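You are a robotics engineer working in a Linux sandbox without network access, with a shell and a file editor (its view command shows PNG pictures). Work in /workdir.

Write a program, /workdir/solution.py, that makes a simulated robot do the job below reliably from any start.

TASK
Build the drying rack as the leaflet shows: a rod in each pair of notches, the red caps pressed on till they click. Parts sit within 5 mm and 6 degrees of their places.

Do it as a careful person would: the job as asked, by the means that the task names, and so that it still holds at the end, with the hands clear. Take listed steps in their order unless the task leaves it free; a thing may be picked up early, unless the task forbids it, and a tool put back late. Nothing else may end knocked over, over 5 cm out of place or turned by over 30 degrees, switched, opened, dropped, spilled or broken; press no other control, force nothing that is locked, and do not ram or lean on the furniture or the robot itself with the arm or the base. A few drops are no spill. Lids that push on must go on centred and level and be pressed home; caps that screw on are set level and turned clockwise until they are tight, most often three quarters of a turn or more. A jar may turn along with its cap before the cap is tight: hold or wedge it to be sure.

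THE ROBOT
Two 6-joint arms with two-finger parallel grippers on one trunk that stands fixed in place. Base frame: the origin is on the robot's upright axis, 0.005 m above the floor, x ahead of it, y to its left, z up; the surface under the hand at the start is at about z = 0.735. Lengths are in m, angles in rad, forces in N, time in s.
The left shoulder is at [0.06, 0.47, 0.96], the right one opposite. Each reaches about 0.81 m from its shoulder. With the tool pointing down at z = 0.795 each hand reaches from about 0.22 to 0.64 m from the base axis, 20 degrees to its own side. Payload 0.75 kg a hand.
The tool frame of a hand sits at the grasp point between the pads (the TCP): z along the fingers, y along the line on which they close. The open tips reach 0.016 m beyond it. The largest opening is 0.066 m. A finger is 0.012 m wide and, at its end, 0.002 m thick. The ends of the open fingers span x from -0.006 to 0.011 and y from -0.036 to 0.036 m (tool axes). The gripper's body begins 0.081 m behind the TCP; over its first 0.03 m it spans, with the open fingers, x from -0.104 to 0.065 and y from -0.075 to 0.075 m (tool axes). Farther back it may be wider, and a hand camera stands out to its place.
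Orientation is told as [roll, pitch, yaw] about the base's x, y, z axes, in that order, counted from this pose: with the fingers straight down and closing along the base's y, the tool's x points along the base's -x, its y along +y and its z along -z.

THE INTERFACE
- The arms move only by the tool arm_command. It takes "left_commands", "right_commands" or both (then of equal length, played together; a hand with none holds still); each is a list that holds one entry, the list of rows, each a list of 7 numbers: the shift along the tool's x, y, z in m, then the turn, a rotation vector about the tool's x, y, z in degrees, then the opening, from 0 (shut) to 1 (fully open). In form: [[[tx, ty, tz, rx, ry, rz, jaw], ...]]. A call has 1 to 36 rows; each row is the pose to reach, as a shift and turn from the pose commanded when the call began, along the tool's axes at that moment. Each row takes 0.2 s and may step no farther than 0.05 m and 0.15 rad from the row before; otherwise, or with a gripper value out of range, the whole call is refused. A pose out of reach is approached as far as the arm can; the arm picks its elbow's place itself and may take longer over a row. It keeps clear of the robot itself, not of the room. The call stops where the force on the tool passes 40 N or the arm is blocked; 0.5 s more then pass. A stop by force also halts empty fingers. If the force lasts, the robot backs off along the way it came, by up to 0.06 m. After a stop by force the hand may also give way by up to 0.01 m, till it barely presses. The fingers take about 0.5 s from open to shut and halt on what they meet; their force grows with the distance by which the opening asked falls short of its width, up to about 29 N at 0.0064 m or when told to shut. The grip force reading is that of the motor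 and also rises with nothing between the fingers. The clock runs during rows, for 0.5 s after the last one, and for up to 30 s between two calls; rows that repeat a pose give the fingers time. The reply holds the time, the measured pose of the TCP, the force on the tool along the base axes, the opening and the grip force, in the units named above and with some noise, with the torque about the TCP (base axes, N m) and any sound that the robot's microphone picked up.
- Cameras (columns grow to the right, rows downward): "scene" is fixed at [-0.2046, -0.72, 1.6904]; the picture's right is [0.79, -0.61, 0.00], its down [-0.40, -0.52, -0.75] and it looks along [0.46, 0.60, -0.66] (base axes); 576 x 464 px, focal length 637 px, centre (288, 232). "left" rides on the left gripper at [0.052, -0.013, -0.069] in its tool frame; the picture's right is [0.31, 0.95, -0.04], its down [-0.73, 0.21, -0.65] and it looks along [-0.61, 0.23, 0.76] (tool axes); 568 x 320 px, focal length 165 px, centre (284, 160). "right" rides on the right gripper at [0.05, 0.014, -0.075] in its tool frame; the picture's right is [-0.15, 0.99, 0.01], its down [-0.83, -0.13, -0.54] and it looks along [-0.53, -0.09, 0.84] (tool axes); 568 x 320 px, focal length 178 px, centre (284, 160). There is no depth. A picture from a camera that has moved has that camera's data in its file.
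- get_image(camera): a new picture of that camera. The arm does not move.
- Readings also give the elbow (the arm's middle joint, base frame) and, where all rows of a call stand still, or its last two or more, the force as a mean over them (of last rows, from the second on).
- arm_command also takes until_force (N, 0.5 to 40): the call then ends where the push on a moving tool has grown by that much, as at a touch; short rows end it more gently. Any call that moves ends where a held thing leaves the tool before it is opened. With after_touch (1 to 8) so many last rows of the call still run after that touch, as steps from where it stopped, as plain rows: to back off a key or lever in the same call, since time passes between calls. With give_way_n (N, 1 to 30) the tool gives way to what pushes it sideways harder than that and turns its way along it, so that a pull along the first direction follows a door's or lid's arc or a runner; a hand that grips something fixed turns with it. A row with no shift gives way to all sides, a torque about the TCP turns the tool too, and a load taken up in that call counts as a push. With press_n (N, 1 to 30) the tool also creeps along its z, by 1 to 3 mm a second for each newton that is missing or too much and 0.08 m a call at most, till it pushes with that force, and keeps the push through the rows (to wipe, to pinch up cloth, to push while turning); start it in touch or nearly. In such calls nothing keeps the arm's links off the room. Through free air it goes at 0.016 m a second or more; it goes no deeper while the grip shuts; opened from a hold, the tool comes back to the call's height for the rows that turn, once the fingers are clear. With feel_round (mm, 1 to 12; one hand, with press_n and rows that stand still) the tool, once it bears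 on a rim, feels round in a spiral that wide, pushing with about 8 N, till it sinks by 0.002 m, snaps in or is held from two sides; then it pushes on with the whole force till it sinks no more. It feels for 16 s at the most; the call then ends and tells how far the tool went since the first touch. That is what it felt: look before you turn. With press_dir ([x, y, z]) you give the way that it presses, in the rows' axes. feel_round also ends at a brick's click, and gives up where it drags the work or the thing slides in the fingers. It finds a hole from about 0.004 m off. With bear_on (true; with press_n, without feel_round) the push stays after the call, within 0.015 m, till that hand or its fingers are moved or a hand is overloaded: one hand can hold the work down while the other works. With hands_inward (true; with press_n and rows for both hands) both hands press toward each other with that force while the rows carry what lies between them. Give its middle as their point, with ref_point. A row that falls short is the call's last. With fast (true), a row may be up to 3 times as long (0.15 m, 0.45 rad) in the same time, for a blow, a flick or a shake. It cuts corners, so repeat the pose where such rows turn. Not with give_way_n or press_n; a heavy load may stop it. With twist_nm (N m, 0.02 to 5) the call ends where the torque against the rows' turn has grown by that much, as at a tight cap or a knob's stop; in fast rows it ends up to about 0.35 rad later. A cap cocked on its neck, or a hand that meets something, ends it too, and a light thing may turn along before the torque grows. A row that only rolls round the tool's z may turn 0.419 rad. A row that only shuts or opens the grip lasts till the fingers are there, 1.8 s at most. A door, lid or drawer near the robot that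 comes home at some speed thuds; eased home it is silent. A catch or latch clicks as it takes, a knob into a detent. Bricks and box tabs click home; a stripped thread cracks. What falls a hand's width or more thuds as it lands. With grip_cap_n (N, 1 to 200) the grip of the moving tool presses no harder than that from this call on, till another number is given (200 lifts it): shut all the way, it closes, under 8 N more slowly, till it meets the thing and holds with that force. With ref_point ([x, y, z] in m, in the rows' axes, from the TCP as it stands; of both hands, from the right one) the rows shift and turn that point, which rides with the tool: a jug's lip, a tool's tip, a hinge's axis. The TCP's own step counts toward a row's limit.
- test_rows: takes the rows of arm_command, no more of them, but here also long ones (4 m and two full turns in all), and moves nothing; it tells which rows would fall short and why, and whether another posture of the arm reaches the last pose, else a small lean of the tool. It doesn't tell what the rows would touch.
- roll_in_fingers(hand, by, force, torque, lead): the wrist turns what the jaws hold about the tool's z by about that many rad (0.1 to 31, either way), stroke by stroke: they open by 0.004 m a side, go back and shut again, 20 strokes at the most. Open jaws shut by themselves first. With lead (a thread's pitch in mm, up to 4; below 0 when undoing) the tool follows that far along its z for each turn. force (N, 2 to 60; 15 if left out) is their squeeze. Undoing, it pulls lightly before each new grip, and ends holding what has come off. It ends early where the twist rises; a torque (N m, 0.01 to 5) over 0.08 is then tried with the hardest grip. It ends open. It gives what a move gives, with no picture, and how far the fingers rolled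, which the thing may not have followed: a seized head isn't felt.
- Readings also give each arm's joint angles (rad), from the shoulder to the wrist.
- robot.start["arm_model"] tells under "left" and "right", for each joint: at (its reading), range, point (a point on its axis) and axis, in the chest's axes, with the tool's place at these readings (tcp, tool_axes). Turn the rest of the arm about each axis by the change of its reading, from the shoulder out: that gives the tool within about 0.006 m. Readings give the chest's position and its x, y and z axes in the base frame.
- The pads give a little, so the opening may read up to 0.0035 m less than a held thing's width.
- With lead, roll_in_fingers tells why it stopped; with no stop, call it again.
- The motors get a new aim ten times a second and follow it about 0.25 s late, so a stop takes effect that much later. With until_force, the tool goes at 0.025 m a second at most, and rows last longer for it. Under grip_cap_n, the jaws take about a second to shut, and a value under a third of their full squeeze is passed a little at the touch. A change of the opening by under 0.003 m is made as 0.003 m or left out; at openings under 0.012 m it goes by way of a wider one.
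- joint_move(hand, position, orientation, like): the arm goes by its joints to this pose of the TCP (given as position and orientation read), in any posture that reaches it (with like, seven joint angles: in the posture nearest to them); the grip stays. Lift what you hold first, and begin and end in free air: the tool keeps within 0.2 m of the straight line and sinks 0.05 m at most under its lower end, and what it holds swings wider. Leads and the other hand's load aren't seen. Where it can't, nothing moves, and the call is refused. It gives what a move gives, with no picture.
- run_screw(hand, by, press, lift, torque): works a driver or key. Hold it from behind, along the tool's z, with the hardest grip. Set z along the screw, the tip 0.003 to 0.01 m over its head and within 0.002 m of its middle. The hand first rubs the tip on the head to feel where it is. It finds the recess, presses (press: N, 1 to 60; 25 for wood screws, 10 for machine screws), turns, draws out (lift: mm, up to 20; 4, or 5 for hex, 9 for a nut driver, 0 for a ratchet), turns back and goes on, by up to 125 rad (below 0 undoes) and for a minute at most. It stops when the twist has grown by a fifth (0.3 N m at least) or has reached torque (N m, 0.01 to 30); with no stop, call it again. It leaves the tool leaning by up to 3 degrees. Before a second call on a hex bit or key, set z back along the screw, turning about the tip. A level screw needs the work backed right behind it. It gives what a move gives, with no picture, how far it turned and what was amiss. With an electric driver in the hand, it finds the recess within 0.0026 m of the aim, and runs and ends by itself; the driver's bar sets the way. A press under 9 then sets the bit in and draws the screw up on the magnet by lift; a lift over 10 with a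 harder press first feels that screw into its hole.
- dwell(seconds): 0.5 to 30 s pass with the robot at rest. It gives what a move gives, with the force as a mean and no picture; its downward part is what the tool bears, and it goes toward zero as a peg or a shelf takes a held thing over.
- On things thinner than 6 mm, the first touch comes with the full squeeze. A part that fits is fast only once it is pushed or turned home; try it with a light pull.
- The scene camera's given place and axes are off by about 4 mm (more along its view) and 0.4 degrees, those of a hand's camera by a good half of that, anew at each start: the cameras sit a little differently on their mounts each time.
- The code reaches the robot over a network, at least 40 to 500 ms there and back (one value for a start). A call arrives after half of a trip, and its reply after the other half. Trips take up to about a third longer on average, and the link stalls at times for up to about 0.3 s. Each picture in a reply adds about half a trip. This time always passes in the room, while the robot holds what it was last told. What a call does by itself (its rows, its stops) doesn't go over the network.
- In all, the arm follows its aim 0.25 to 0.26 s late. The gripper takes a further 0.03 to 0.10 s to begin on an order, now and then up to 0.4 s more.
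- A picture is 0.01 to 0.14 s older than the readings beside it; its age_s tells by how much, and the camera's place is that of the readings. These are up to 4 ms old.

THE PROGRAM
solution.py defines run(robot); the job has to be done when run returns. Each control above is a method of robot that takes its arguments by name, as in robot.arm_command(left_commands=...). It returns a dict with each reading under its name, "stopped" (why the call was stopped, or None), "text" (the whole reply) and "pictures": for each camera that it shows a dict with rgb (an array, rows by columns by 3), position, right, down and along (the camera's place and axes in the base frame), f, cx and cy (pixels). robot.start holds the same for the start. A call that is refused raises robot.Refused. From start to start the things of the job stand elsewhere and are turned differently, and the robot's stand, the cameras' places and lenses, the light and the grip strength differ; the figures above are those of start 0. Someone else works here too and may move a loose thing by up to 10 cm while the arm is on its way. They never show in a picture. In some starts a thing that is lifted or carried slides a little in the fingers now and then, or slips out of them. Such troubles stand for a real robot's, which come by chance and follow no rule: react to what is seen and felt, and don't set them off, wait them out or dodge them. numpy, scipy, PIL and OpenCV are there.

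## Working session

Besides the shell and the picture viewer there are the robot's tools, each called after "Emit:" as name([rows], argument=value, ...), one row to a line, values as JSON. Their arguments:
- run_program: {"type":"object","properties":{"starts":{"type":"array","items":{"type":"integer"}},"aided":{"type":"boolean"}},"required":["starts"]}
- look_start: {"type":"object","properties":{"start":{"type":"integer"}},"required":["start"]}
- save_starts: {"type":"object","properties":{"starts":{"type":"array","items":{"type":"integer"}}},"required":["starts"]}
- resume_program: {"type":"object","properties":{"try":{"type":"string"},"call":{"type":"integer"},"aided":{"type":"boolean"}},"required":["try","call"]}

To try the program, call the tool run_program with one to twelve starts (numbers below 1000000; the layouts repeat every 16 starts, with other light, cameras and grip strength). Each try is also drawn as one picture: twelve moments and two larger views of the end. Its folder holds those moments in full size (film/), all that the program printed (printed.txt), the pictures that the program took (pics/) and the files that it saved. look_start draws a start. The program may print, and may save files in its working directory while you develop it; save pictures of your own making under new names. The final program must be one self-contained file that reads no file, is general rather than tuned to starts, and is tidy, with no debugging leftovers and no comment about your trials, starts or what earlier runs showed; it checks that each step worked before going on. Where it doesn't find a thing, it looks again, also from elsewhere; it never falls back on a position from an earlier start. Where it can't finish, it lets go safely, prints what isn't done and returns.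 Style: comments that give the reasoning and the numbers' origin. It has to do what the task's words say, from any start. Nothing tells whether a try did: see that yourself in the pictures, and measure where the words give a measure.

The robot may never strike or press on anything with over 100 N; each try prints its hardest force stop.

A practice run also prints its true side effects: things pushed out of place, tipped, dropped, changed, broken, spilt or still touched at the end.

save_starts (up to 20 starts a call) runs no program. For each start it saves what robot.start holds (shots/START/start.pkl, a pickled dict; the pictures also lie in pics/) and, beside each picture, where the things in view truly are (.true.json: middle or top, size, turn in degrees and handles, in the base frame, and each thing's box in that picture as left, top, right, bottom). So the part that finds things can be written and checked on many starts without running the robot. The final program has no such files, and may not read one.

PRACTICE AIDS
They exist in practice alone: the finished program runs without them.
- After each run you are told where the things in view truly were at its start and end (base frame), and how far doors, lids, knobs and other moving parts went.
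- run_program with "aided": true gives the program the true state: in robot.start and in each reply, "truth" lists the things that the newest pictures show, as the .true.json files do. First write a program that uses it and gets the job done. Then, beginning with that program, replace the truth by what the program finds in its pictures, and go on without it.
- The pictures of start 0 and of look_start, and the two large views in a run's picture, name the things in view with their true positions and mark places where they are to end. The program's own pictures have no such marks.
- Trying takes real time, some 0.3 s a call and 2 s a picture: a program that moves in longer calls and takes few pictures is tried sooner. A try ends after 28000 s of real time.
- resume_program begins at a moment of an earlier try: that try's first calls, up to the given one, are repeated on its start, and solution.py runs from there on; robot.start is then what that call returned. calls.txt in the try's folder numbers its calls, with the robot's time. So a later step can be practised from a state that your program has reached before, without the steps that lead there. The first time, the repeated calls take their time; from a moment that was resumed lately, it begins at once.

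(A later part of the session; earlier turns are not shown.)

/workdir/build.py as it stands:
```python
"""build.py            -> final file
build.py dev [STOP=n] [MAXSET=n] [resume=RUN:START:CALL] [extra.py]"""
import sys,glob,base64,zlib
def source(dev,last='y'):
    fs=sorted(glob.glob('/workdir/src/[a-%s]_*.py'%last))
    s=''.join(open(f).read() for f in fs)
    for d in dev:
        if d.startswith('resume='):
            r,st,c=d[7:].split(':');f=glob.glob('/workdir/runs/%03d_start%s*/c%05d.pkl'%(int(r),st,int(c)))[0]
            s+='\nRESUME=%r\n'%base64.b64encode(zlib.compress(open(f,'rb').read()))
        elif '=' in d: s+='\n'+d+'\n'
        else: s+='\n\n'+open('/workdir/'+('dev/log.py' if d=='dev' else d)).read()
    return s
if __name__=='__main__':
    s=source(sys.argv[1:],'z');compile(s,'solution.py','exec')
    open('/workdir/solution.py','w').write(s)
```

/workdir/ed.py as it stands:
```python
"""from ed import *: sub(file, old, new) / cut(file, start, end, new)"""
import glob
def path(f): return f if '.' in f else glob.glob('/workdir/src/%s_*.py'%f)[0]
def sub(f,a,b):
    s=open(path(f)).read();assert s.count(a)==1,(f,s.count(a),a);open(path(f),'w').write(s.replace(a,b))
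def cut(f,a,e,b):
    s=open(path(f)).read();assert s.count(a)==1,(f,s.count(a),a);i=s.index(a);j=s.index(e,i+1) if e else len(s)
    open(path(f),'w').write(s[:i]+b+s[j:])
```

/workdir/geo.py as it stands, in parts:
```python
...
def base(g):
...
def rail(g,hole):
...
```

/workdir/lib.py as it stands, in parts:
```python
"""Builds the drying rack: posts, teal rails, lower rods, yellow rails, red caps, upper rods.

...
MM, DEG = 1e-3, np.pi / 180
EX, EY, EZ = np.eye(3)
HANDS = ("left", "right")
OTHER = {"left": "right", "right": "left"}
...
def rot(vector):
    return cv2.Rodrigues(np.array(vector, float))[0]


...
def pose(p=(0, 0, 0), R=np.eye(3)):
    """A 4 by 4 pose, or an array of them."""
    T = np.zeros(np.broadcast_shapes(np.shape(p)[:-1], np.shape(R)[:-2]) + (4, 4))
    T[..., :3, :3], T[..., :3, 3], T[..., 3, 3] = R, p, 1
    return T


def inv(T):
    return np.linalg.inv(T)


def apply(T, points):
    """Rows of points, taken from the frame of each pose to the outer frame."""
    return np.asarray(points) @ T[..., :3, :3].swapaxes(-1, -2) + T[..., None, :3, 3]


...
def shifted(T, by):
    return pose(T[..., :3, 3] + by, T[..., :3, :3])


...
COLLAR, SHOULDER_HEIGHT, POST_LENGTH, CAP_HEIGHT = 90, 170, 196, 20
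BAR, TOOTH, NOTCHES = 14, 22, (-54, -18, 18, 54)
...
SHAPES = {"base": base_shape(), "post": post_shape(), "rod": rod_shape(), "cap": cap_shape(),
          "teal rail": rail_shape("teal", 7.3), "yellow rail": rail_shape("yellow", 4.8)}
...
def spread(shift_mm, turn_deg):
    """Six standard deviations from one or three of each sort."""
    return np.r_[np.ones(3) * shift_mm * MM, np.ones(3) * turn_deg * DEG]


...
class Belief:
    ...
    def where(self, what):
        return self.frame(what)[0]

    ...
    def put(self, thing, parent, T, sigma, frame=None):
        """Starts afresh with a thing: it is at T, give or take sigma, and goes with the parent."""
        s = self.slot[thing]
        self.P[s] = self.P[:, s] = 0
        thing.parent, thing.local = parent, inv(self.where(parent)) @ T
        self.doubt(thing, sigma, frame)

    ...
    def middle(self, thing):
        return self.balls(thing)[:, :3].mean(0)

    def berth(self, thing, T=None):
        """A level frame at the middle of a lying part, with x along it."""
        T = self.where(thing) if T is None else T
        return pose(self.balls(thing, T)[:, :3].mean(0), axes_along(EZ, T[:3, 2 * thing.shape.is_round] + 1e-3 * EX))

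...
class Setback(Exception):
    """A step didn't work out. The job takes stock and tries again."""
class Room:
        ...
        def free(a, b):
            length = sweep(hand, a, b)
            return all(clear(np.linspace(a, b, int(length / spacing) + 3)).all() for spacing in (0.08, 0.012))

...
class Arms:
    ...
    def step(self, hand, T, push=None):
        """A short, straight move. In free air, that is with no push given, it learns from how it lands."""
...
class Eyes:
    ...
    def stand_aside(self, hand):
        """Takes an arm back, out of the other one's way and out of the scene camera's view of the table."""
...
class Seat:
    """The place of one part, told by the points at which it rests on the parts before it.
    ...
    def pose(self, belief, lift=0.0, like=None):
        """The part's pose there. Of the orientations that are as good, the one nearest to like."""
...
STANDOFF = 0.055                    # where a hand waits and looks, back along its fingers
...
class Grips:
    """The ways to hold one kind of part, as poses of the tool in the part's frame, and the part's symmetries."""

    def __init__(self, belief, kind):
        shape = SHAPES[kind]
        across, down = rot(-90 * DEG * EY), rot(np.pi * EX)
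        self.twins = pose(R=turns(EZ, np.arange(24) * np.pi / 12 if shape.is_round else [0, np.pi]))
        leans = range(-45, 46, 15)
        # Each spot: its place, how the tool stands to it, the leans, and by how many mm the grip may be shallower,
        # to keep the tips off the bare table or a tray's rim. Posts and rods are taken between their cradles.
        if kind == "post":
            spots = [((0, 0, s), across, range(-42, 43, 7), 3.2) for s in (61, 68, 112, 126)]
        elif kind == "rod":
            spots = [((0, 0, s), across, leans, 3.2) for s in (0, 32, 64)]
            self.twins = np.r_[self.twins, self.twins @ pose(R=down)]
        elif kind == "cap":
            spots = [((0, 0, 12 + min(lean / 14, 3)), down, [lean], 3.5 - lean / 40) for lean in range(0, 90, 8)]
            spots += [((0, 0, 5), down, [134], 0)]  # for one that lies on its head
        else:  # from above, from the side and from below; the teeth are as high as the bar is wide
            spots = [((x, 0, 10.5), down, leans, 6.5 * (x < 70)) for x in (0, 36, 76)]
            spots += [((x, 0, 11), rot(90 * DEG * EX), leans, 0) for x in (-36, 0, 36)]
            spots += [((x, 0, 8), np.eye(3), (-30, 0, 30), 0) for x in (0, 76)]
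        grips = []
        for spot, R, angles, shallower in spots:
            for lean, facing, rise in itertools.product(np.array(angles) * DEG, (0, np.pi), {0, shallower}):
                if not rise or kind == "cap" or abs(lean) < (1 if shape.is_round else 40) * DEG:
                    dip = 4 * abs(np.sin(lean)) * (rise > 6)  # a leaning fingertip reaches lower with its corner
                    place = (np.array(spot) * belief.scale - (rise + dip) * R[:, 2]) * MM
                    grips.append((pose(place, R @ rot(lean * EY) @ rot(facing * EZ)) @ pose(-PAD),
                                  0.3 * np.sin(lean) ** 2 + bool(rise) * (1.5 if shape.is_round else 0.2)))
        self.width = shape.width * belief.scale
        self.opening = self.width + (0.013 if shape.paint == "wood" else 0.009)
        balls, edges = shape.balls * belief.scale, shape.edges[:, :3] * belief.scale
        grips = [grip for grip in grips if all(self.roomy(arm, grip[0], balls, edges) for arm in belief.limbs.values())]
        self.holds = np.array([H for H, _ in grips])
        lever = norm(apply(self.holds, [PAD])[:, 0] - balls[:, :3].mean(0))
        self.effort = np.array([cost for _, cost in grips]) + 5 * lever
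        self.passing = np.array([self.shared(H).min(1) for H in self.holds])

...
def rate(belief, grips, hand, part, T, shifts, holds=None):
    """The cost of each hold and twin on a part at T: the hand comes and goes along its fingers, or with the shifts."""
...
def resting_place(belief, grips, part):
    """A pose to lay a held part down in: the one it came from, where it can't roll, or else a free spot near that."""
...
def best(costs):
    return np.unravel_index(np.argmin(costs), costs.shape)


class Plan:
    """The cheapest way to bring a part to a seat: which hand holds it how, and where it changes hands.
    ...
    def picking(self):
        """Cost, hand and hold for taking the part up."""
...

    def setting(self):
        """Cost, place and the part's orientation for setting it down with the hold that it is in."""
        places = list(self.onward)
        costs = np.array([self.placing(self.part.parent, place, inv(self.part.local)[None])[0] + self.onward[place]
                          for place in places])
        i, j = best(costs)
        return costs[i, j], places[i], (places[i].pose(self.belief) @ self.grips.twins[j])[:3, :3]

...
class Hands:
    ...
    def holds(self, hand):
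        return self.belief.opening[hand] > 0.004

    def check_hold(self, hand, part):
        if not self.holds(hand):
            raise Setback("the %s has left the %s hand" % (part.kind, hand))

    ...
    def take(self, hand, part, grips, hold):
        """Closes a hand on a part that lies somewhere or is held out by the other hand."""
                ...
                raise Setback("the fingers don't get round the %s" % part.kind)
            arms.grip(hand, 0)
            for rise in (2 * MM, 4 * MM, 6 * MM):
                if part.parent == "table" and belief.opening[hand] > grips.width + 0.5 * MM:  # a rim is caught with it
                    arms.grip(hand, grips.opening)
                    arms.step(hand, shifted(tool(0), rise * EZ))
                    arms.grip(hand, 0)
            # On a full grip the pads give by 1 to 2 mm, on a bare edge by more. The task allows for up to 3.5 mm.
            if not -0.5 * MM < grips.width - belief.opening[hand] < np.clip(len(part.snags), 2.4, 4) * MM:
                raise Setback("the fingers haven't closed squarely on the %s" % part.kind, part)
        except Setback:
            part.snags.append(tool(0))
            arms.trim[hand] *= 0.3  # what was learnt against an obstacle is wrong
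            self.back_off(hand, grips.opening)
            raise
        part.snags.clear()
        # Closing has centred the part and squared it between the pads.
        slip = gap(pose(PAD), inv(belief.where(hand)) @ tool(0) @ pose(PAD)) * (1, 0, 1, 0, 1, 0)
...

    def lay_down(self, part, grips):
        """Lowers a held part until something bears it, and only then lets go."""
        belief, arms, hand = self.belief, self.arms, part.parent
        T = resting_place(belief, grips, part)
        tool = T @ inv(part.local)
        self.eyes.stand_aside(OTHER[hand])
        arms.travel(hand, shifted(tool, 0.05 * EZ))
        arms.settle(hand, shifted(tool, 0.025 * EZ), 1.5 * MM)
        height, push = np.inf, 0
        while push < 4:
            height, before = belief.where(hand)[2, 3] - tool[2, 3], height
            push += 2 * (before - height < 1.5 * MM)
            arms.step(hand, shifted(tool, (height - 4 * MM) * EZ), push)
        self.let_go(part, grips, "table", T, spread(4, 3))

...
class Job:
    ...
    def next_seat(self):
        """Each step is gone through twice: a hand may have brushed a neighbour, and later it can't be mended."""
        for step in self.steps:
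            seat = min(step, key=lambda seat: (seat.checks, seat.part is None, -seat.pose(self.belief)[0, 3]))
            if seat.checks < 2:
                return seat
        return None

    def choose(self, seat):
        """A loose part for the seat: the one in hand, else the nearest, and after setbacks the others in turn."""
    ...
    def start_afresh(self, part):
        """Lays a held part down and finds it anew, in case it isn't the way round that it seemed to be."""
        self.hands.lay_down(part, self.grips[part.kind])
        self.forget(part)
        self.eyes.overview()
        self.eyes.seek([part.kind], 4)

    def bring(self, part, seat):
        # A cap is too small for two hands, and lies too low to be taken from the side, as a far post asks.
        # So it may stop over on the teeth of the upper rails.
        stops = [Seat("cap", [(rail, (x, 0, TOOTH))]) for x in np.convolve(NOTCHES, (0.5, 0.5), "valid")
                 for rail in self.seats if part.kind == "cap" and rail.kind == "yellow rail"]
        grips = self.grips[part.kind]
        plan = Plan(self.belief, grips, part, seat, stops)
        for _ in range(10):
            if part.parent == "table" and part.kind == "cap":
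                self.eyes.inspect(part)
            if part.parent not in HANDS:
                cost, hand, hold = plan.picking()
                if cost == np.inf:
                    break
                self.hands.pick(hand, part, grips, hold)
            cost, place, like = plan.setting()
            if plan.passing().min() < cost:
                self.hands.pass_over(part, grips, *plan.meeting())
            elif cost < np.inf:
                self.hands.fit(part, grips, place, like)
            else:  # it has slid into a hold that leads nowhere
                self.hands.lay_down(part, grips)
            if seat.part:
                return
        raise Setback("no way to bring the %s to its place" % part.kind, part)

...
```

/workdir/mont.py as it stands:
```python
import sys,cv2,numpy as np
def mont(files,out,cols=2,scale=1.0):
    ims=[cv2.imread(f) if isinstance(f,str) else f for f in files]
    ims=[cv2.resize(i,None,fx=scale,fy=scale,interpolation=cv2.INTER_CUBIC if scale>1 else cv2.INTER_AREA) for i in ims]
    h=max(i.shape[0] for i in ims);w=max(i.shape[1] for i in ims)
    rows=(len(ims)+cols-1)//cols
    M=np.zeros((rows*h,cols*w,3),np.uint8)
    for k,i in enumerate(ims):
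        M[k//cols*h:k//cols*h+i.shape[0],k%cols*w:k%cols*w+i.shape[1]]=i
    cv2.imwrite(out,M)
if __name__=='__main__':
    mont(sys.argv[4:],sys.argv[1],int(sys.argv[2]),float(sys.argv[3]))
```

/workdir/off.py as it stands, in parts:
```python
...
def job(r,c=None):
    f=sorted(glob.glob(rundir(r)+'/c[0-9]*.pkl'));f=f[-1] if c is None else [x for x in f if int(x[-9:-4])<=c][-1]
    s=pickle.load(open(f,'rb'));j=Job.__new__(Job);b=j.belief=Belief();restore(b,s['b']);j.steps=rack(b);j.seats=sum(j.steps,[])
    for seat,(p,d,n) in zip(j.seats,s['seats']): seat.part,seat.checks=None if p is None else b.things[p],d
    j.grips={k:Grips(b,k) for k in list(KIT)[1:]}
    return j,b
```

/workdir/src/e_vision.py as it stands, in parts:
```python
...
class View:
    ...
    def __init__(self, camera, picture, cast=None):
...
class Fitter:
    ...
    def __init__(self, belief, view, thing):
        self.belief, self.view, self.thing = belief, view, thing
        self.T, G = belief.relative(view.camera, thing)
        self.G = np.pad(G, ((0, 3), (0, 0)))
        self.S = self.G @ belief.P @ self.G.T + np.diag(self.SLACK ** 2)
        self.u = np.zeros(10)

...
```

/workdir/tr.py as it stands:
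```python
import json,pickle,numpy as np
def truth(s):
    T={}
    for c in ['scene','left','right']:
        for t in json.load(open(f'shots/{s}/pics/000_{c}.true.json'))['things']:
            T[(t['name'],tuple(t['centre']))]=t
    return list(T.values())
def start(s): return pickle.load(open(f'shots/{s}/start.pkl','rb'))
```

```bash
cd /workdir && grep -n "origin\|def berth" src/*.py; sed -n '/^class Thing/,/^class Belief/p' src/d_*.py; sed -n '/def berth/,/^$/p' src/d_*.py; sed -n '/^def trial/,$p' src/e_*.py; ls dev; cat dev/log.py | head -120
```

```text
src/d_belief.py:31:        self.origin = None  # the berth that it was taken from
src/d_belief.py:211:    def berth(self, thing, T=None):
src/d_belief.py:220:            berth = self.berth(thing) if thing.parent == "table" else thing.origin
src/i_plan.py:132:        x, y = (part.origin[:2, 3] + scatter * DICE.normal(size=2)).clip((0.25, -0.65), (0.72, 0.65))
src/i_plan.py:134:        berth = pose((x, y, z), rot(8 * scatter * DICE.normal() * EZ) @ part.origin[:3, :3])
src/j_hands.py:85:            part.origin = self.belief.berth(part)
class Thing:
    """A part of the kit. Its pose is told in its parent's frame: the table's, a hand's or the base's."""

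    def __init__(self, kind):
        self.kind, self.parent, self.local = kind, None, None
        self.snags = []     # tool poses in which the fingers met something else on their way to it
        self.origin = None  # the berth that it was taken from
        self.rims = None    # points on the tray's rim beside it, if that was looked for

    @property
    def shape(self):
        return SHAPES[self.kind]

    @property
    def is_known(self):
        return self.parent.is_known if isinstance(self.parent, Thing) else self.parent is not None


class Belief:
    def berth(self, thing, T=None):
        """A level frame at the middle of a lying part, with x along it."""
        T = self.where(thing) if T is None else T
        return pose(self.balls(thing, T)[:, :3].mean(0), axes_along(EZ, T[:3, 2 * thing.shape.is_round] + 1e-3 * EX))

def trial(belief, view, thing, T):
    """Fits a missing thing as if it lay about at T. None where that place is taken or out of sight."""
    def taken(T, share):
        core = belief.balls(thing, T) * (1, 1, 1, share)
        return any(apart(core, belief.balls(other)) < 0 for other in belief.known())

    if taken(T, 0.2):
        return None
    if thing is belief.base:  # it lies flat: a tilt in a picture is the camera's
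        flat = pose(np.r_[T[:2, 3], belief.table], axes_along(EZ, T[:3, 0]))
        belief.put(thing, "table", flat, spread((12, 12, 0), (0, 0, 5)), flat)
    else:  # the longer a bar, the less sure its ends and the surer its direction
        length = thing.shape.length
        belief.put(thing, "table", T, spread((4 + 45 * length, 4, 5), (1, 1.3, 0.45 / length)), belief.berth(thing, T))
    fit = Fitter(belief, view, thing).run()
    thing.parent = None
    return fit if fit and fit.length > 25 and fit.support > 0.3 and not taken(fit.pose, 0.6) else None


def merit(fit):
    """A true part that is well in sight gets over 1.1, wood grain and trays' rims get less."""
    return (fit.support + fit.weakest) * min(1, fit.share / 0.35)


def shows_teeth(belief, view, rail, T):
    """Whether the upper face of a rail at T is notched. Its outline won't tell: that is the same upside down."""
    top = np.linspace((-72, 0, BAR / 2), (72, 0, BAR / 2), 37) + T[2, :3] * (0, 11, BAR / 2)
    x, y = view.pixels(view.project(apply(inv(belief.camera(view.camera)[0]) @ T, top * MM * belief.scale)))
    painted = view.paint[rail.shape.paint][y, x] > 0.5
    steps = abs(np.diff(np.log(view.colour[y, x, 0] + 10))) * painted[1:] * painted[:-1]
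    return np.sum(steps > 0.09) >= 6  # of ten flanks; they change the brightness by 13 % or more, grain by 2 to 6 %


def sightings(belief, view, thing, places):
    """What a picture shows of a missing thing at these places, the likeliest first."""
    def tried(place, poses):
        return list(filter(None, (trial(belief, view, thing, place @ sized(T, belief.scale)) for T in poses)))

    fits = []
    for place in places:
        usual = tried(place, thing.shape.lying)
        odd = tried(place, thing.shape.tumbled if usual and max(map(merit, usual)) < 1.5 else [])
        odd = [fit for fit in odd if "rail" not in thing.kind or not shows_teeth(belief, view, thing, fit.pose)]
        fits += usual + [fit._replace(weakest=fit.weakest - 0.15) for fit in odd]  # with more tries one fits by luck
    return sorted(fits, key=merit, reverse=True)


def is_plain(belief, view, thing, fit):
    """Whether a picture is fit to settle that a missing thing is there."""
    if thing is belief.base:
        return fit.share > 0.45
    middle = belief.balls(thing, fit.pose)[:, :3].mean(0)
    rings = middle + np.multiply.outer((0.009, 0.024), np.c_[circle(12), np.zeros(12)])
    x, y = view.pixels(view.project(apply(inv(belief.camera(view.camera)[0]), rings)))
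    on_it, around = np.median(view.colour[y, x, 1] / (view.colour[y, x, 0] + 10), 1)
    return (norm(middle - view.given[:3, 3]) < 0.28                    # farther off, wood grain is as wide as a rod
            and fit.share > (0.45 if thing.kind == "rod" else 0.8)     # or it doesn't show which way round it lies
            and (thing.kind != "cap" or on_it > around + 0.25))        # a floor can be red, but not redder in one spot


def find(belief, view, kind, least):
    """Takes the missing parts of a kind that a picture shows with that merit into the belief. Gives the other fits."""
    missing, doubtful = belief.missing(kind), []
    places = bars(belief, view, kind, KIT[kind] + 9) + beside(belief, kind, belief.on("table")) if missing else []
    while missing and places:
        fits, places = sightings(belief, view, missing[0], places), []
        for first in fits:
            fit = trial(belief, view, missing[0], first.pose) if missing and merit(first) > 0.6 else None
            good = fit and min(merit(fit), merit(first)) > max(least, merit(first) - 0.15)
            if good and is_plain(belief, view, missing[0], fit):
                missing[0].parent = "table"
                belief.learn(*fit.update)
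                places += beside(belief, kind, [missing.pop(0)])
            elif fit:
                doubtful.append(fit)
    return doubtful
exp.py
flip.py
jit.py
laydown.py
log.py
survey.py
import pickle as _pk, time as _tm, copy as _cp, sys as _sys
np.set_printoptions(precision=2, suppress=True, linewidth=200)
class _D: pass
D = _D(); D.n = 0; D.calls = []; D.t = 0; D.f = open('log.txt', 'w'); D.t0 = _tm.time(); D.c = 0
def L(*a):
    print('[%4d %5.0f]' % (D.c, D.t), *a, file=D.f, flush=True)
def state(b):
    ix = {t: i for i, t in enumerate(b.things)}
    return dict(x=b.x.copy(), P=b.P.copy(), reading=dict(b.reading), opening=dict(b.opening), mount=dict(b.mount), leaflet=b.leaflet,
                things=[(ix.get(t.parent, t.parent), t.local, {k: v for k, v in vars(t).items() if k not in ('parent', 'local')}) for t in b.things],
                extra={k: v for k, v in vars(b).items() if k in ('trays',)})
def restore(b, s):
    b.x, b.P, b.leaflet = s['x'].copy(), s['P'].copy(), s['leaflet']
    b.reading, b.opening, b.mount = dict(s['reading']), dict(s['opening']), dict(s['mount'])
    vars(b).update(s.get('extra', {}))
    for h in HANDS: b.limbs[h] = limbs(b.mount[h][:3, 3])
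    for t, (p, l, e) in zip(b.things, s['things']):
        t.parent, t.local = b.things[p] if isinstance(p, int) else p, l
        vars(t).update(e)
class Spy:
    def __init__(s, r): s.r = r; s.start = r.start; s.Refused = r.Refused
    def __getattr__(s, name):
        def f(**k):
            r = getattr(s.r, name)(**k); D.c += 1
            if name == 'get_image':
                tr = r.get('truth') or []
                for t in (tr.get('things', []) if isinstance(tr, dict) else tr):
                    if 'base' in t['name']: L('TRUTH', t['centre'], t['yaw'], t['tilt'], t['foot_top_z'])
                p = r['pictures'][k['camera']]; D.pic = {a: p[a] for a in p.keys()}
            elif 't' in r:
                D.t = r['t']
                if r['stopped'] or 'reach' in r['text'] or any(w in r['text'] for w in ('sound', 'click', 'thud', 'hear', 'microph')) or 'press_n' in k or 'short' in r['text']:
                    L('TEXT', name, ' | '.join(l for l in r['text'].split('\n') if not l.startswith(('left_', 'right_', 'chest', 't:')))[:500])
            return r
        return f
_snap = Eyes.snap
def snap(self, camera):
    v = _snap(self, camera); D.n += 1; v.id = D.n
    p = dict(D.pic); p['rgb'] = cv2.imencode('.png', np.array(p['rgb']))[1]
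    import zlib
    open('v%04d.pkl' % D.n, 'wb').write(zlib.compress(_pk.dumps((camera, p, state(self.belief))), 1))
    return v
Eyes.snap = snap
_study = Eyes.study
def study(self, view, things):
    b = self.belief
    before = {t: b.relative(view.camera, t)[0] for t in things}
    fits = _study(self, view, things)
    o = ''
    for t, f in fits.items():
        g = gap(before[t], b.relative(view.camera, t)[0])
        o += ' %s%d %.2f/%d(%.1f,%.1f)' % (t.kind[:4], b.things.index(t), f.support, f.length, norm(g[:3]) / MM, norm(g[3:]) / DEG)
    L('  see v%d %s' % (getattr(view, 'id', 0), view.camera), o)
    return fits
Eyes.study = study
_send = Arms.send
def send(self, hand, poses, **o):
    try: _send(self, hand, poses, **o)
    finally:
        r = self.reply
        D.calls.append((hand, _sys._getframe(2).f_code.co_name, len(poses), inverse(hand, poses[-1]), self.belief.reading[hand].copy(), self.trim[hand].copy(), list(r[hand + '_wrist_force']) + list(r[hand + '_moment']), D.t, D.c, r[hand + '_opening']))
Arms.send = send
def finish():
    _pk.dump(D.calls, open('calls.pkl', 'wb')); print('calls', D.c, 't', D.t, 'wall %.0f' % (_tm.time() - D.t0), 'cpu %.0f' % _tm.process_time(), 'pics', D.n, 'MB', __import__('resource').getrusage(0).ru_maxrss // 1000)
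def wrap_(cls, name, before=None, after=None):
    f = getattr(cls, name)
    def g(self, *a, **k):
        if before: before(self, *a, **k)
        try: r = f(self, *a, **k)
        except Setback as e:
            if not hasattr(e, 'logged'): e.logged = 1; L('SETBACK in', name, e.args[0])
            raise
        if after: after(r, self, *a, **k)
        return r
    setattr(cls, name, g)
def nm(b, t): return '%s%d' % (t.kind[:4], b.things.index(t))
def descr(H): return 'at%s z%s x%s' % ((apply(H, [PAD])[0] / MM).round().astype(int), H[:3, 2].round(1), H[:3, 0].round(1))
def f1(v): return '[' + ' '.join('%.1f' % x for x in np.ravel(v)) + ']'
def _stepped(r, s, hand, T, push=None):
    L('    step', hand[0], 'z%.1f' % ((s.belief.where(hand)[2, 3] - s.belief.table) / MM), 'off', f1(gap(s.belief.where(hand), T) / spread(1, 1)), '' if push is None else 'push %.1f' % push, 'F', f1(s.reply[hand + '_wrist_force']), 'o%.1f' % (s.belief.opening[hand] / MM))
wrap_(Arms, 'step', None, _stepped)
wrap_(Arms, 'travel', None, lambda r, s, hand, T: L('   travel', hand[0], _sys._getframe(2).f_code.co_name, f1(T[:3, 3] * 100), 'q', f1(s.belief.reading[hand]), 'off %.1f' % (norm(gap(s.belief.where(hand), T)[:3]) / MM)))
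wrap_(Hands, 'take', lambda s, hand, part, grips, hold: L(' TAKE', hand, nm(s.belief, part), descr(hold), 'toolz', f1((s.belief.where(part) @ hold)[:3, 2])),
      lambda r, s, hand, part, grips, hold: L('  took o%.1f' % (s.belief.opening[hand] / MM), 'grip', s.arms.reply[hand + '_grip_force']))
wrap_(Hands, 'fit', lambda s, part, grips, seat, like: L(' FIT', part.parent, nm(s.belief, part)))
wrap_(Hands, 'press', lambda s, part, seat, hand, touch: L(' PRESS', hand, descr(touch)))
def _measured(r, s, part, seat, *a):
    b = s.belief; h, aside, turn = seat.misfit(b, part)
    L('  measured', nm(b, part), 'h', f1(h / MM), 'aside %.1f turn %.1f' % (aside / MM, turn / DEG), 'sd', f1([np.sqrt(np.diag(b.uncertainty(part, m, p))) / MM for m, p in zip(seat.bearers, seat.points(b, seat.ledges[0]))]), descr(inv(part.local)) if part.parent in HANDS else '')
wrap_(Hands, 'measure', None, _measured)
wrap_(Eyes, 'seek', None, lambda r, s, kinds, n: L(' SEEK', n, 'missing', [t.kind for t in s.belief.on(None)]))
_find = find
def find(b, view, kind, least):
    m = b.missing(kind); t = _tm.process_time(); r = _find(b, view, kind, least)
    if m: L('  find v%d' % getattr(view, 'id', 0), kind, ' '.join('%s%s z%s' % (nm(b, x), f1(b.middle(x) * 100), f1(b.where(x)[:3, 2])) for x in m if x.parent), 'left', f1([merit(f) for f in r[:3]]), '%.1fs' % (_tm.process_time() - t))
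    return r
def _fill(j, seat):
    b = j.belief; ix = {t: i for i, t in enumerate(b.things)}; a = j.arms
    L('SEAT' if not seat.checks else 'recheck', j.seats.index(seat), seat.kind, f1(seat.pose(b)[:3, 3] * 100), 'base', f1(b.where(b.base)[:3, 3] / MM), '%.1f' % (heading(b.where(b.base)[:3, 0]) / DEG), 'scale %.4f' % b.scale)
    _pk.dump(dict(b=state(b), seats=[(ix.get(s.part), s.checks, s.setbacks) for s in j.seats], arms=(a.aim, a.jaws, a.trim, a.astray), clicks=a.clicks, c=D.c, n=D.n), open('c%05d.pkl' % D.c, 'wb'))
    if sum(s.checks > 0 for s in j.seats) >= STOP or sum(s.setbacks for s in j.seats) > MAXSET: raise StopIteration
wrap_(Job, 'fill', _fill)
wrap_(Job, 'take_stock', lambda j, s: L('STOCK'))
wrap_(Job, 'survey')
wrap_(Hands, 'lay_down', lambda s, part, g: L(' LAYDOWN', nm(s.belief, part)))
wrap_(Job, 'forget', lambda j, t: L(' FORGET', nm(j.belief, t)))
STOP, MAXSET, RESUME = 99, 99, None
def run(robot):
    import traceback, base64, zlib
    robot = Spy(robot); j = Job(robot)
    if RESUME:
        s = _pk.loads(zlib.decompress(base64.b64decode(RESUME))); b = j.belief; restore(b, s['b']); a = j.arms
        a.aim, a.jaws, a.trim, a.astray = s['arms']; a.clicks = s.get('clicks', 0); D.c += s['c']; D.n = s['n']; a.take_in(robot.start)
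        for seat, (p, d, n) in zip(j.seats, s['seats']): seat.part, seat.checks, seat.setbacks = None if p is None else b.things[p], d, 0
        j.grips = {kind: Grips(b, kind) for kind in list(KIT)[1:]}
    try:
        try: j.work()
        except StopIteration: pass
        L('LEAVE'); j.leave()
    except Exception: L(traceback.format_exc()); print(traceback.format_exc()[-700:])
```

```bash
cd /workdir && cat > e1.py <<'EOF'
from ed import *
sub('i','''    def __init__(self, belief, kind):
        shape = SHAPES[kind]''','''    def __init__(self, belief, kind, endwise=False):
        shape = SHAPES[kind]''')
sub('i','''        elif kind == "cap":
            spots = [((0, 0, 12 +''','''        elif endwise:  # a lying cap, between its top and its mouth
            spots = [((0, 0, CAP_HEIGHT / 2), rot(90 * DEG * EX), (-5, 0, 5), 3.5)]
        elif kind == "cap":
            spots = [((0, 0, 12 +''')
sub('i','''self.width = shape.width * belief.scale''','''self.width = (shape.length if endwise else shape.width) * belief.scale''')
sub('i','''    def setting(self):''','''    def fetching(self):
        """Hand, grips and hold for a cap that can't be lifted where it lies, such as one that has rolled to the base."""
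        belief, choices = self.belief, []
        for grips, hand in itertools.product((self.grips, Grips(belief, "cap", endwise=True)), HANDS):
            costs = rate(belief, grips, hand, self.part, belief.where(self.part), []) + grips.effort[:, None]
            i, j = best(costs)
            choices.append((costs[i, j], hand, grips, grips.twins[j] @ grips.holds[i]))
        cost, *choice = min(choices, key=lambda choice: choice[0])
        if cost == np.inf:
            raise Setback("no hand gets at the cap", self.part)
        return choice

    def setting(self):''')
sub('j','''    def lay_down(self, part, grips):''','''    def fetch_out(self, part, hand, grips, hold):
        """Draws a part out of a tight spot along the fingers, and lays it where it came from, or else farther out."""
        belief = self.belief
        back = -(belief.where(part) @ hold)[:3, 2]
        if part.origin is None:
            part.origin = shifted(belief.berth(part), 0.15 * back)
        self.eyes.stand_aside(OTHER[hand])
        self.take(hand, part, grips, hold)
        self.arms.step(hand, shifted(belief.where(hand), STANDOFF * back))
        self.check_hold(hand, part)
        self.lay_down(part, grips)

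    def lay_down(self, part, grips):''')
sub('k','''                cost, hand, hold = plan.picking()
                if cost == np.inf:
                    break
''','''                cost, hand, hold = plan.picking()
                if cost == np.inf and part.kind == "cap":
                    self.hands.fetch_out(part, *plan.fetching())
                    continue
                if cost == np.inf:
                    break
''')
EOF
python e1.py; cat off.py; ls runs/036_start207/c*.pkl | tr '\n' ' ' | sed 's/runs.036_start207.//g'; grep -h "SEAT.* cap" runs/036_start20[2789]/log.txt | cut -c1-140
```

```text
import build
import os
open('/workdir/tmp/lib%d'%os.getpid(),'w').write(build.source([]));os.replace('/workdir/tmp/lib%d'%os.getpid(),'/workdir/lib.py')
import lib
from lib import *
from mont import mont
from tr import truth,start
import pickle,time,sys,glob
np.set_printoptions(precision=2,suppress=True,linewidth=200)
def rd(r,h): return pose(r[h+'_position'],Rotation.from_euler('xyz',r[h+'_orientation']).as_matrix()@np.diag([-1.,1,-1]))
def fresh(S):
    b=Belief();V={c:View(c,S['pictures'][c]) for c in('scene','left','right')}
    b.mount['scene']=V['scene'].given
    for h in HANDS:
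        T=rd(S,h);b.mount[h]=inv(T)@V[h].given;b.read(h,inverse(h,T));b.opening[h]=S[h+'_opening'];b.limbs[h]=limbs(b.mount[h][:3,3])
    return b,V
def overlay(b,v,z=2,things=None,arms=False):
    im=cv2.resize(v.rgb[:,:,::-1],None,fx=z,fy=z,interpolation=cv2.INTER_CUBIC)
    for t in things or b.known():
        f=Fitter(b,v,t)
        if f.choose_visible():
            for u in (f.samples()[0]+.5)*z-.5: cv2.circle(im,(int(round(u[0])),int(round(u[1]))),1 if z>3 else 0,(255,0,200),-1)
    if arms:
        C=b.camera(v.camera)[0]
        for h in HANDS:
            L=[shifted(T,b[h,'stand']) for T in forward(h,b.posture(h))]
            for l in b.limbs[h]:
                if h==v.camera and not l.finger: continue
                P=apply(inv(C)@l.frame(L,b.opening[h]),l.skin);P=P[P[:,2]>.005]
                if len(P)>2: cv2.polylines(im,[cv2.convexHull(((v.project(P)+.5)*z).astype(np.int32))],True,(0,255,0))
    return im
import zlib
_src=open('/workdir/dev/log.py').read();exec(_src[_src.index('def state'):_src.index('class Spy')])
def rundir(r):
    if '/' in str(r): return r
    a=str(r).split(':');return sorted(glob.glob('/workdir/runs/%s_start%s'%(('%03d'%int(a[0]),a[1]) if len(a)>1 else ('*',a[0]))))[-1]
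def load(r,n):
    c,p,s=pickle.loads(zlib.decompress(open('%s/v%04d.pkl'%(rundir(r),n),'rb').read()))
    p['rgb']=cv2.imdecode(p['rgb'],1);b=Belief();restore(b,s);v=View(c,p);v.id=n
    return b,v
def label(im,t): cv2.putText(im,str(t),(5,18),0,.6,(0,255,0),2);return im
def job(r,c=None):
    f=sorted(glob.glob(rundir(r)+'/c[0-9]*.pkl'));f=f[-1] if c is None else [x for x in f if int(x[-9:-4])<=c][-1]
    s=pickle.load(open(f,'rb'));j=Job.__new__(Job);b=j.belief=Belief();restore(b,s['b']);j.steps=rack(b);j.seats=sum(j.steps,[])
    for seat,(p,d,n) in zip(j.seats,s['seats']): seat.part,seat.checks=None if p is None else b.things[p],d
    j.grips={k:Grips(b,k) for k in list(KIT)[1:]}
    return j,b
c00070.pkl c00119.pkl c00163.pkl c00210.pkl c00254.pkl c00257.pkl c00260.pkl c00263.pkl c00266.pkl c00346.pkl c00401.pkl c00404.pkl c00407.pkl c00475.pkl c00525.pkl c00570.pkl c00616.pkl c00619.pkl c00622.pkl c00625.pkl c00628.pkl c00697.pkl c00749.pkl c00751.pkl c00754.pkl c00815.pkl c00875.pkl c00931.pkl c00992.pkl c01079.pkl c01124.pkl c01173.pkl c01218.pkl c01221.pkl c01226.pkl c01229.pkl calls.pkl [ 898  1328] SEAT 12 cap [65.1 -3.0 93.0] base [526.4 50.3 730.6] 113.8 scale 0.9885
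[ 990  1462] SEAT 14 cap [55.1 19.5 93.0] base [526.4 50.2 730.6] 113.8 scale 0.9886
[1081  1596] SEAT 13 cap [50.2 -9.6 93.1] base [526.2 49.9 730.5] 114.0 scale 0.9886
[1137  1678] SEAT 15 cap [40.2 13.0 93.0] base [526.3 49.9 730.5] 113.9 scale 0.9886
[ 754  1133] SEAT 13 cap [62.0 -3.7 92.3] base [504.8 -121.1 732.1] -110.7 scale 0.9469
[ 815  1221] SEAT 15 cap [53.7 -26.0 92.3] base [505.1 -121.4 732.1] -110.9 scale 0.9470
[ 875  1316] SEAT 12 cap [47.4 1.7 92.3] base [504.7 -121.1 732.2] -110.7 scale 0.9470
[ 931  1406] SEAT 14 cap [39.3 -20.6 92.3] base [506.7 -121.6 731.9] -110.6 scale 0.9473
[ 784  1042] SEAT 12 cap [52.2 5.3 92.2] base [415.3 142.3 733.4] 106.4 scale 0.9379
[ 837  1121] SEAT 14 cap [45.6 27.4 92.1] base [415.6 142.2 733.4] 106.3 scale 0.9379
[ 851  1150] SEAT 14 cap [45.5 27.5 92.1] base [414.9 142.4 733.5] 106.4 scale 0.9386
[ 939  1270] SEAT 13 cap [37.5 0.9 92.3] base [414.6 142.6 733.5] 106.4 scale 0.9386
[ 996  1358] SEAT 15 cap [30.8 23.3 92.3] base [414.6 142.2 733.3] 106.4 scale 0.9388
[ 829  1311] SEAT 13 cap [62.3 12.7 93.6] base [515.1 28.3 738.4] -103.8 scale 0.9800
[ 915  1445] SEAT 15 cap [56.4 -11.0 93.6] base [515.5 28.0 738.4] -103.7 scale 0.9800
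[ 969  1526] SEAT 12 cap [46.5 16.4 93.7] base [514.6 28.3 738.4] -103.7 scale 0.9800
[1052  1662] SEAT 14 cap [40.9 -7.3 93.6] base [515.6 28.3 738.3] -103.8 scale 0.9800
```

```bash
cd /workdir && cat > t_cap.py <<'EOF'
from off import *
rng=np.random.default_rng(1)
from collections import Counter
C=Counter()
for r,c in (('36:207',931),('36:202',1137),('36:208',996),('36:209',1052)):
    j,b=job(r,c);seat=j.next_seat();part=j.choose(seat)
    stops=[Seat("cap", [(rail, (x, 0, TOOTH))]) for x in np.convolve(NOTCHES, (0.5, 0.5), "valid") for rail in j.seats if rail.kind == "yellow rail"]
    plan=Plan(b,j.grips['cap'],part,seat,stops);B=b.where(b.base);org=b.berth(part)
    for k in range(24):
        side=k%4;d=0.0115+0.05*rng.random()**2
        p=np.array([(0.145*b.scale+d)*(1-2*(side&1)),rng.uniform(-.11,.11)]) if side<2 else np.array([rng.uniform(-.15,.15),(0.1*b.scale+d)*(1-2*(side&1))])
        mode=rng.choice(['lying','lying','lying','up','head'])
        R={'lying':rot(rng.uniform(0,6.3)*EZ)@rot(90*DEG*EY)@rot(rng.uniform(0,6.3)*EZ),'up':np.eye(3),'head':rot(np.pi*EX)}[mode]
        P=apply(B,[(*p,0)])[0];P[2]=b.table+{'lying':.011,'up':.009,'head':.011}[mode]*b.scale
        b.put(part,'table',pose(P,R)@pose(-0.009*b.scale*EZ),spread(1,1))
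        t=time.time();cost=plan.picking()[0];res='pick'
        if cost==np.inf:
            try:
                hand,g,hold=plan.fetching();res='fetch'+('E' if g is not plan.grips else '')
                tz=(b.where(part)@hold)[:3,2]
                part.origin=org;part.parent=hand;part.local=inv(hold)
                try: T=resting_place(b,g,part);res+=' ok'
                except Setback: res+=' NOREST'
            except Setback: res='none'
        w=P-B[:3,3];where='far' if side>1 and w[0]>0 else 'near' if side>1 else 'end'
        C[where,mode,res]+=1
for k in sorted(C): print(*k,C[k])
EOF
OMP_NUM_THREADS=1 timeout 550 python t_cap.py
```

```text
end head none 9
end lying fetchE ok 8
end lying none 20
end lying pick 4
end up fetch ok 2
end up none 2
end up pick 3
far head none 6
far lying fetchE ok 2
far lying none 12
far up none 4
near head none 3
near head pick 1
near lying fetchE ok 3
near lying none 1
near lying pick 8
near up pick 8
```

```bash
cd /workdir && cat > e1.py <<'EOF'
from ed import *
sub('i','''kind, endwise=False):''','''kind, anyhow=False):''')
sub('i','''        elif endwise:  # a lying cap, between its top and its mouth
            spots = [((0, 0, CAP_HEIGHT / 2), rot(90 * DEG * EX), (-5, 0, 5), 3.5)]
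''','''        elif anyhow:
            spots = [((0, 0, CAP_HEIGHT / 2), down, range(0, 50, 4), 3.5)]
''')
sub('i','''        self.width = (shape.length if endwise else shape.width) * belief.scale
''','''        # Caught anyhow, a cap is 27 mm wide over its corners, or up to 7 mm less if it turns between the pads.
        self.width, self.slack = np.array((0.027, 0.007) if anyhow else (shape.width, 0)) * belief.scale
''')
cut('i','''    def fetching(self):''','''    def setting(self):''','''    def fetching(self):
        """Hand, grips and hold for a cap that allows no proper grip, as when it has rolled up to the base.

        It is about as long as it is wide, so the jaws can catch it from any side that is free.
        """
        belief, grips = self.belief, Grips(self.belief, "cap", anyhow=True)
        upright = pose(belief.middle(self.part) - CAP_HEIGHT / 2 * MM * EZ)
        costs = np.array([rate(belief, grips, hand, self.part, upright, []) for hand in HANDS]) + grips.effort[:, None]
        if costs.min() == np.inf:
            raise Setback("no hand gets at the cap", self.part)
        side, i, j = best(costs)
        return HANDS[side], grips, inv(belief.where(self.part)) @ upright @ grips.twins[j] @ grips.holds[i]

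''')
sub('j','''            if not -0.5 * MM < grips.width - belief.opening[hand] < np.clip(len(part.snags), 2.4, 4) * MM:
''','''            give = np.clip(len(part.snags), 2.4, 4) * MM
            if not -0.5 * MM < grips.width - belief.opening[hand] < give + grips.slack:
''')
cut('j','''    def fetch_out(self, part, hand, grips, hold):''','''    def lay_down(self, part, grips):''','''    def fetch_out(self, part, hand, grips, hold):
        """Draws a part out of a tight spot along the fingers. It isn't to be laid down there again."""
        belief = self.belief
        back = -(belief.where(part) @ hold)[:3, 2]
        if part.origin is None:
            part.origin = shifted(belief.berth(part), 0.15 * back)
        self.eyes.stand_aside(OTHER[hand])
        self.take(hand, part, grips, hold)
        self.arms.step(hand, shifted(belief.where(hand), STANDOFF * back))
        self.check_hold(hand, part)

''')
sub('k','''                    self.hands.fetch_out(part, *plan.fetching())
                    continue
''','''                    self.hands.fetch_out(part, *plan.fetching())
                    self.start_afresh(part)
                    raise Setback("the cap first had to be fetched out of a tight spot")
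''')
EOF
cat ed.py | head -20; python e1.py; sed -n '/def fetching/,/def pressing/p' src/i_*.py | grep -n "def "; grep -n "^HANDS" src/*.py; OMP_NUM_THREADS=1 timeout 550 python t_cap.py
```

```text
"""from ed import *: sub(file, old, new) / cut(file, start, end, new)"""
import glob
def path(f): return f if '.' in f else glob.glob('/workdir/src/%s_*.py'%f)[0]
def sub(f,a,b):
    s=open(path(f)).read();assert s.count(a)==1,(f,s.count(a),a);open(path(f),'w').write(s.replace(a,b))
def cut(f,a,e,b):
    s=open(path(f)).read();assert s.count(a)==1,(f,s.count(a),a);i=s.index(a);j=s.index(e,i+1) if e else len(s)
    open(path(f),'w').write(s[:i]+b+s[j:])
1:    def fetching(self):
14:    def setting(self):
22:    def pressing(self):
src/a_math.py:19:HANDS = ("left", "right")
end head fetchE ok 6
end head none 3
end lying fetchE ok 18
end lying none 10
end lying pick 4
end up none 4
end up pick 3
far head fetchE ok 1
far head none 5
far lying fetchE ok 4
far lying none 10
far up none 4
near head fetchE ok 3
near head pick 1
near lying fetchE ok 4
near lying pick 8
near up pick 8
```

```bash
cd /workdir && cat > t_cap2.py <<'EOF'
from off import *
for r,c in (('36:207',931),('36:202',1137),('36:208',996),('36:209',1052)):
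    j,b=job(r,c);seat=j.next_seat();part=j.choose(seat);B=b.where(b.base);g=Grips(b,'cap',True)
    print(r,B[:3,3])
    for s in (-1,1):
        for d in (0.011,0.02,0.035):
            o=''
            for y in (-.09,-.06,-.03,0,.03,.06,.09):
                P=apply(B,[((0.145*b.scale+d)*s,y,0)])[0];P[2]=b.table+.011*b.scale
                b.put(part,'table',pose(P)@pose(-0.009*b.scale*EZ),spread(1,1))
                up=pose(P-0.01*EZ)
                n=[np.isfinite(rate(b,g,h,part,up,[])).sum() for h in HANDS]
                o+=' (%.2f,%.2f)%d/%d'%(*P[:2],*n) if d<.012 else ' %d/%d'%tuple(n)
            print(s,d,o)
EOF
OMP_NUM_THREADS=1 timeout 550 python t_cap2.py
```

```text
36:207 [ 0.51 -0.12  0.73]
-1 0.011  (0.47,0.05)2/0 (0.50,0.04)0/0 (0.53,0.03)0/0 (0.56,0.02)0/0 (0.59,0.01)0/0 (0.61,-0.00)0/0 (0.64,-0.01)0/0
-1 0.02  2/0 16/0 8/0 2/0 0/0 0/0 0/0
-1 0.035  0/0 21/0 32/0 7/0 0/0 0/0 0/0
1 0.011  (0.37,-0.23)0/8 (0.40,-0.24)0/0 (0.43,-0.25)0/0 (0.45,-0.26)0/0 (0.48,-0.27)0/0 (0.51,-0.28)0/0 (0.54,-0.29)0/14
1 0.02  0/28 0/24 0/26 0/27 0/26 0/24 0/56
1 0.035  0/117 0/77 0/63 0/68 0/74 0/91 0/115
36:202 [0.53 0.05 0.73]
-1 0.011  (0.67,-0.05)0/0 (0.64,-0.07)0/0 (0.62,-0.08)0/0 (0.59,-0.09)0/0 (0.56,-0.10)0/0 (0.53,-0.12)0/0 (0.51,-0.13)0/13
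-1 0.02  0/0 0/0 0/0 0/1 0/9 0/15 0/43
-1 0.035  0/0 0/0 0/4 0/24 0/47 0/80 0/128
1 0.011  (0.55,0.23)0/0 (0.52,0.22)0/0 (0.49,0.20)0/0 (0.46,0.19)0/0 (0.44,0.18)0/0 (0.41,0.17)0/0 (0.38,0.15)0/0
1 0.02  0/0 0/0 0/0 2/0 6/0 7/0 9/0
1 0.035  0/0 0/0 0/0 0/0 2/0 10/0 72/0
36:208 [0.41 0.14 0.73]
-1 0.011  (0.54,0.03)0/0 (0.51,0.02)0/0 (0.48,0.01)0/0 (0.46,0.00)0/6 (0.43,-0.01)0/6 (0.40,-0.02)0/7 (0.37,-0.02)0/23
-1 0.02  0/4 0/14 0/27 0/33 0/38 0/46 0/57
-1 0.035  0/18 0/35 0/55 0/77 0/79 0/107 11/167
1 0.011  (0.46,0.31)6/0 (0.43,0.30)2/0 (0.40,0.29)2/0 (0.37,0.28)2/0 (0.34,0.27)2/0 (0.32,0.27)0/0 (0.29,0.26)0/0
1 0.02  9/0 4/0 4/0 5/0 8/0 5/0 1/0
1 0.035  0/0 0/0 0/0 2/0 3/0 3/0 0/0
36:209 [0.52 0.03 0.74]
-1 0.011  (0.46,0.20)0/0 (0.49,0.19)0/0 (0.52,0.18)0/0 (0.55,0.18)1/0 (0.58,0.17)4/0 (0.61,0.16)0/0 (0.64,0.16)0/0
-1 0.02  0/0 0/0 5/0 20/0 21/0 20/0 9/0
-1 0.035  0/0 0/0 0/0 5/0 34/0 35/0 17/0
1 0.011  (0.39,-0.10)0/9 (0.42,-0.11)0/7 (0.45,-0.11)0/8 (0.48,-0.12)0/8 (0.51,-0.13)0/8 (0.54,-0.13)0/7 (0.57,-0.14)0/21
1 0.02  0/33 0/38 0/43 0/45 0/40 0/38 0/57
1 0.035  19/166 0/122 0/89 0/92 0/99 0/92 0/95
```

```bash
cd /workdir && cat > e1.py <<'EOF'
from ed import *
sub('i','''        elif anyhow:
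            spots = [((0, 0, CAP_HEIGHT / 2), down, range(0, 50, 4), 3.5)]
''','''        elif anyhow:  # between the table and the rods' ends there's room for the gripper at about 40 degrees only
            spots = [((0, 0, 10 + lean / 15), down, [lean], 3) for lean in (0, 15, 25, *range(32, 49, 2))]
''')
EOF
python e1.py; OMP_NUM_THREADS=1 timeout 550 python t_cap2.py | sed 's/([^)]*)//g' | paste - - -
```

```text
36:207 [ 0.51 -0.12  0.73]	-1 0.011  10/0 0/0 0/0 0/0 0/0 0/0 0/0	-1 0.02  5/0 30/0 19/0 7/0 0/0 0/0 0/0
-1 0.035  0/0 21/0 53/0 18/0 1/0 0/0 0/0	1 0.011  0/20 0/3 0/3 0/4 0/4 0/4 0/42	1 0.02  0/67 0/59 0/56 0/62 0/62 0/67 0/116
1 0.035  0/187 0/151 0/126 0/134 0/149 0/177 0/185	36:202 [0.53 0.05 0.73]	-1 0.011  0/0 0/0 0/0 0/0 0/3 0/4 0/36
-1 0.02  0/0 0/0 0/3 0/3 0/23 0/36 0/81	-1 0.035  0/0 0/0 0/8 0/43 0/74 0/113 0/178	1 0.011  0/0 0/0 0/0 0/0 0/0 0/0 2/0
1 0.02  0/0 0/0 0/0 10/0 17/0 17/0 23/0	1 0.035  0/0 0/0 0/0 0/0 2/0 24/0 98/0	36:208 [0.41 0.14 0.73]
-1 0.011  0/0 0/4 0/9 0/17 0/21 0/19 0/63	-1 0.02  0/11 0/32 0/58 0/60 0/77 0/93 1/109	-1 0.035  0/37 0/67 0/89 0/117 0/122 0/172 19/237
1 0.011  19/0 5/0 5/0 5/0 5/0 0/0 0/0	1 0.02  29/0 11/0 12/0 19/0 19/0 8/0 2/0	1 0.035  1/0 1/0 2/0 4/0 5/0 6/0 1/0
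36:209 [0.52 0.03 0.74]	-1 0.011  0/0 0/0 6/0 2/0 7/0 3/0 3/0	-1 0.02  0/0 0/0 7/0 35/0 36/0 33/0 16/0
-1 0.035  0/0 0/0 0/0 3/0 43/0 51/0 36/0	1 0.011  0/31 0/22 0/24 0/24 0/24 0/19 0/51	1 0.02  0/78 0/80 0/92 0/86 0/82 0/85 0/98
1 0.035  39/240 0/207 0/154 0/145 0/152 0/146 0/133		
```

```bash
cd /workdir && python build.py && awk 'length>120' solution.py; python build.py dev
```

```text
(no output)
```

Emit:
run_program(starts=[214])

```text
start 214: the program ran to its end; ended at 1563 s after 1176 calls; force stops 0; side effects: none; picture: runs/038_start214/film.png
truly, at the start (base frame, m): drying rack base middle [0.505, -0.047, 0.769], turned -105.0 degrees; wooden rack post middle [0.568, -0.392, 0.766], turned 166.0 degrees; wooden rack post middle [0.533, -0.383, 0.766], turned 166.0 degrees; wooden rack post middle [0.498, -0.374, 0.766], turned 166.0 degrees; wooden rack post middle [0.464, -0.365, 0.766], turned 166.0 degrees; teal notched rail middle [0.426, -0.352, 0.762], turned 166.0 degrees; teal notched rail middle [0.356, -0.333, 0.762], turned 166.0 degrees; wooden drying rod middle [0.576, 0.363, 0.765], turned 82.0 degrees; wooden drying rod middle [0.572, 0.333, 0.765], turned -98.0 degrees; wooden drying rod middle [0.567, 0.303, 0.765], turned -98.0 degrees; wooden drying rod middle [0.563, 0.273, 0.765], turned -98.0 degrees; yellow notched rail middle [0.314, -0.323, 0.762], turned 169.0 degrees; yellow notched rail middle [0.388, -0.343, 0.762], turned 166.0 degrees; wooden drying rod middle [0.558, 0.244, 0.765], turned -98.0 degrees; wooden drying rod middle [0.554, 0.214, 0.765], turned -98.0 degrees; wooden drying rod middle [0.55, 0.184, 0.765], turned -98.0 degrees
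truly, at the end (base frame, m): drying rack base middle [0.505, -0.047, 0.769], turned -105.0 degrees; wooden rack post middle [0.401, -0.141, 0.855], turned 98.0 degrees; wooden rack post middle [0.461, 0.086, 0.855], turned 62.0 degrees; wooden rack post middle [0.55, -0.18, 0.855], turned 87.0 degrees; wooden rack post middle [0.609, 0.047, 0.855], turned 51.0 degrees; teal notched rail middle [0.476, -0.16, 0.858], turned 75.0 degrees; teal notched rail middle [0.536, 0.067, 0.858], turned 75.0 degrees; wooden drying rod middle [0.489, -0.042, 0.867], turned -15.0 degrees; wooden drying rod middle [0.555, -0.062, 0.867], turned 165.0 degrees; wooden drying rod middle [0.523, -0.051, 0.867], turned 165.0 degrees; wooden drying rod middle [0.457, -0.035, 0.867], turned 165.0 degrees; yellow notched rail middle [0.535, 0.067, 0.933], turned 75.0 degrees; yellow notched rail middle [0.476, -0.16, 0.933], turned -105.0 degrees; wooden drying rod middle [0.555, -0.059, 0.942], turned 166.0 degrees; wooden drying rod middle [0.522, -0.05, 0.942], turned 166.0 degrees; wooden drying rod middle [0.489, -0.042, 0.942], turned 165.0 degrees
Setback: the fingers haven't closed squarely on the rod
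The rack is built, and all caps have clicked.
done 20
calls 1176 t 1561.6 wall 2160 cpu 254 pics 355 MB 549
```

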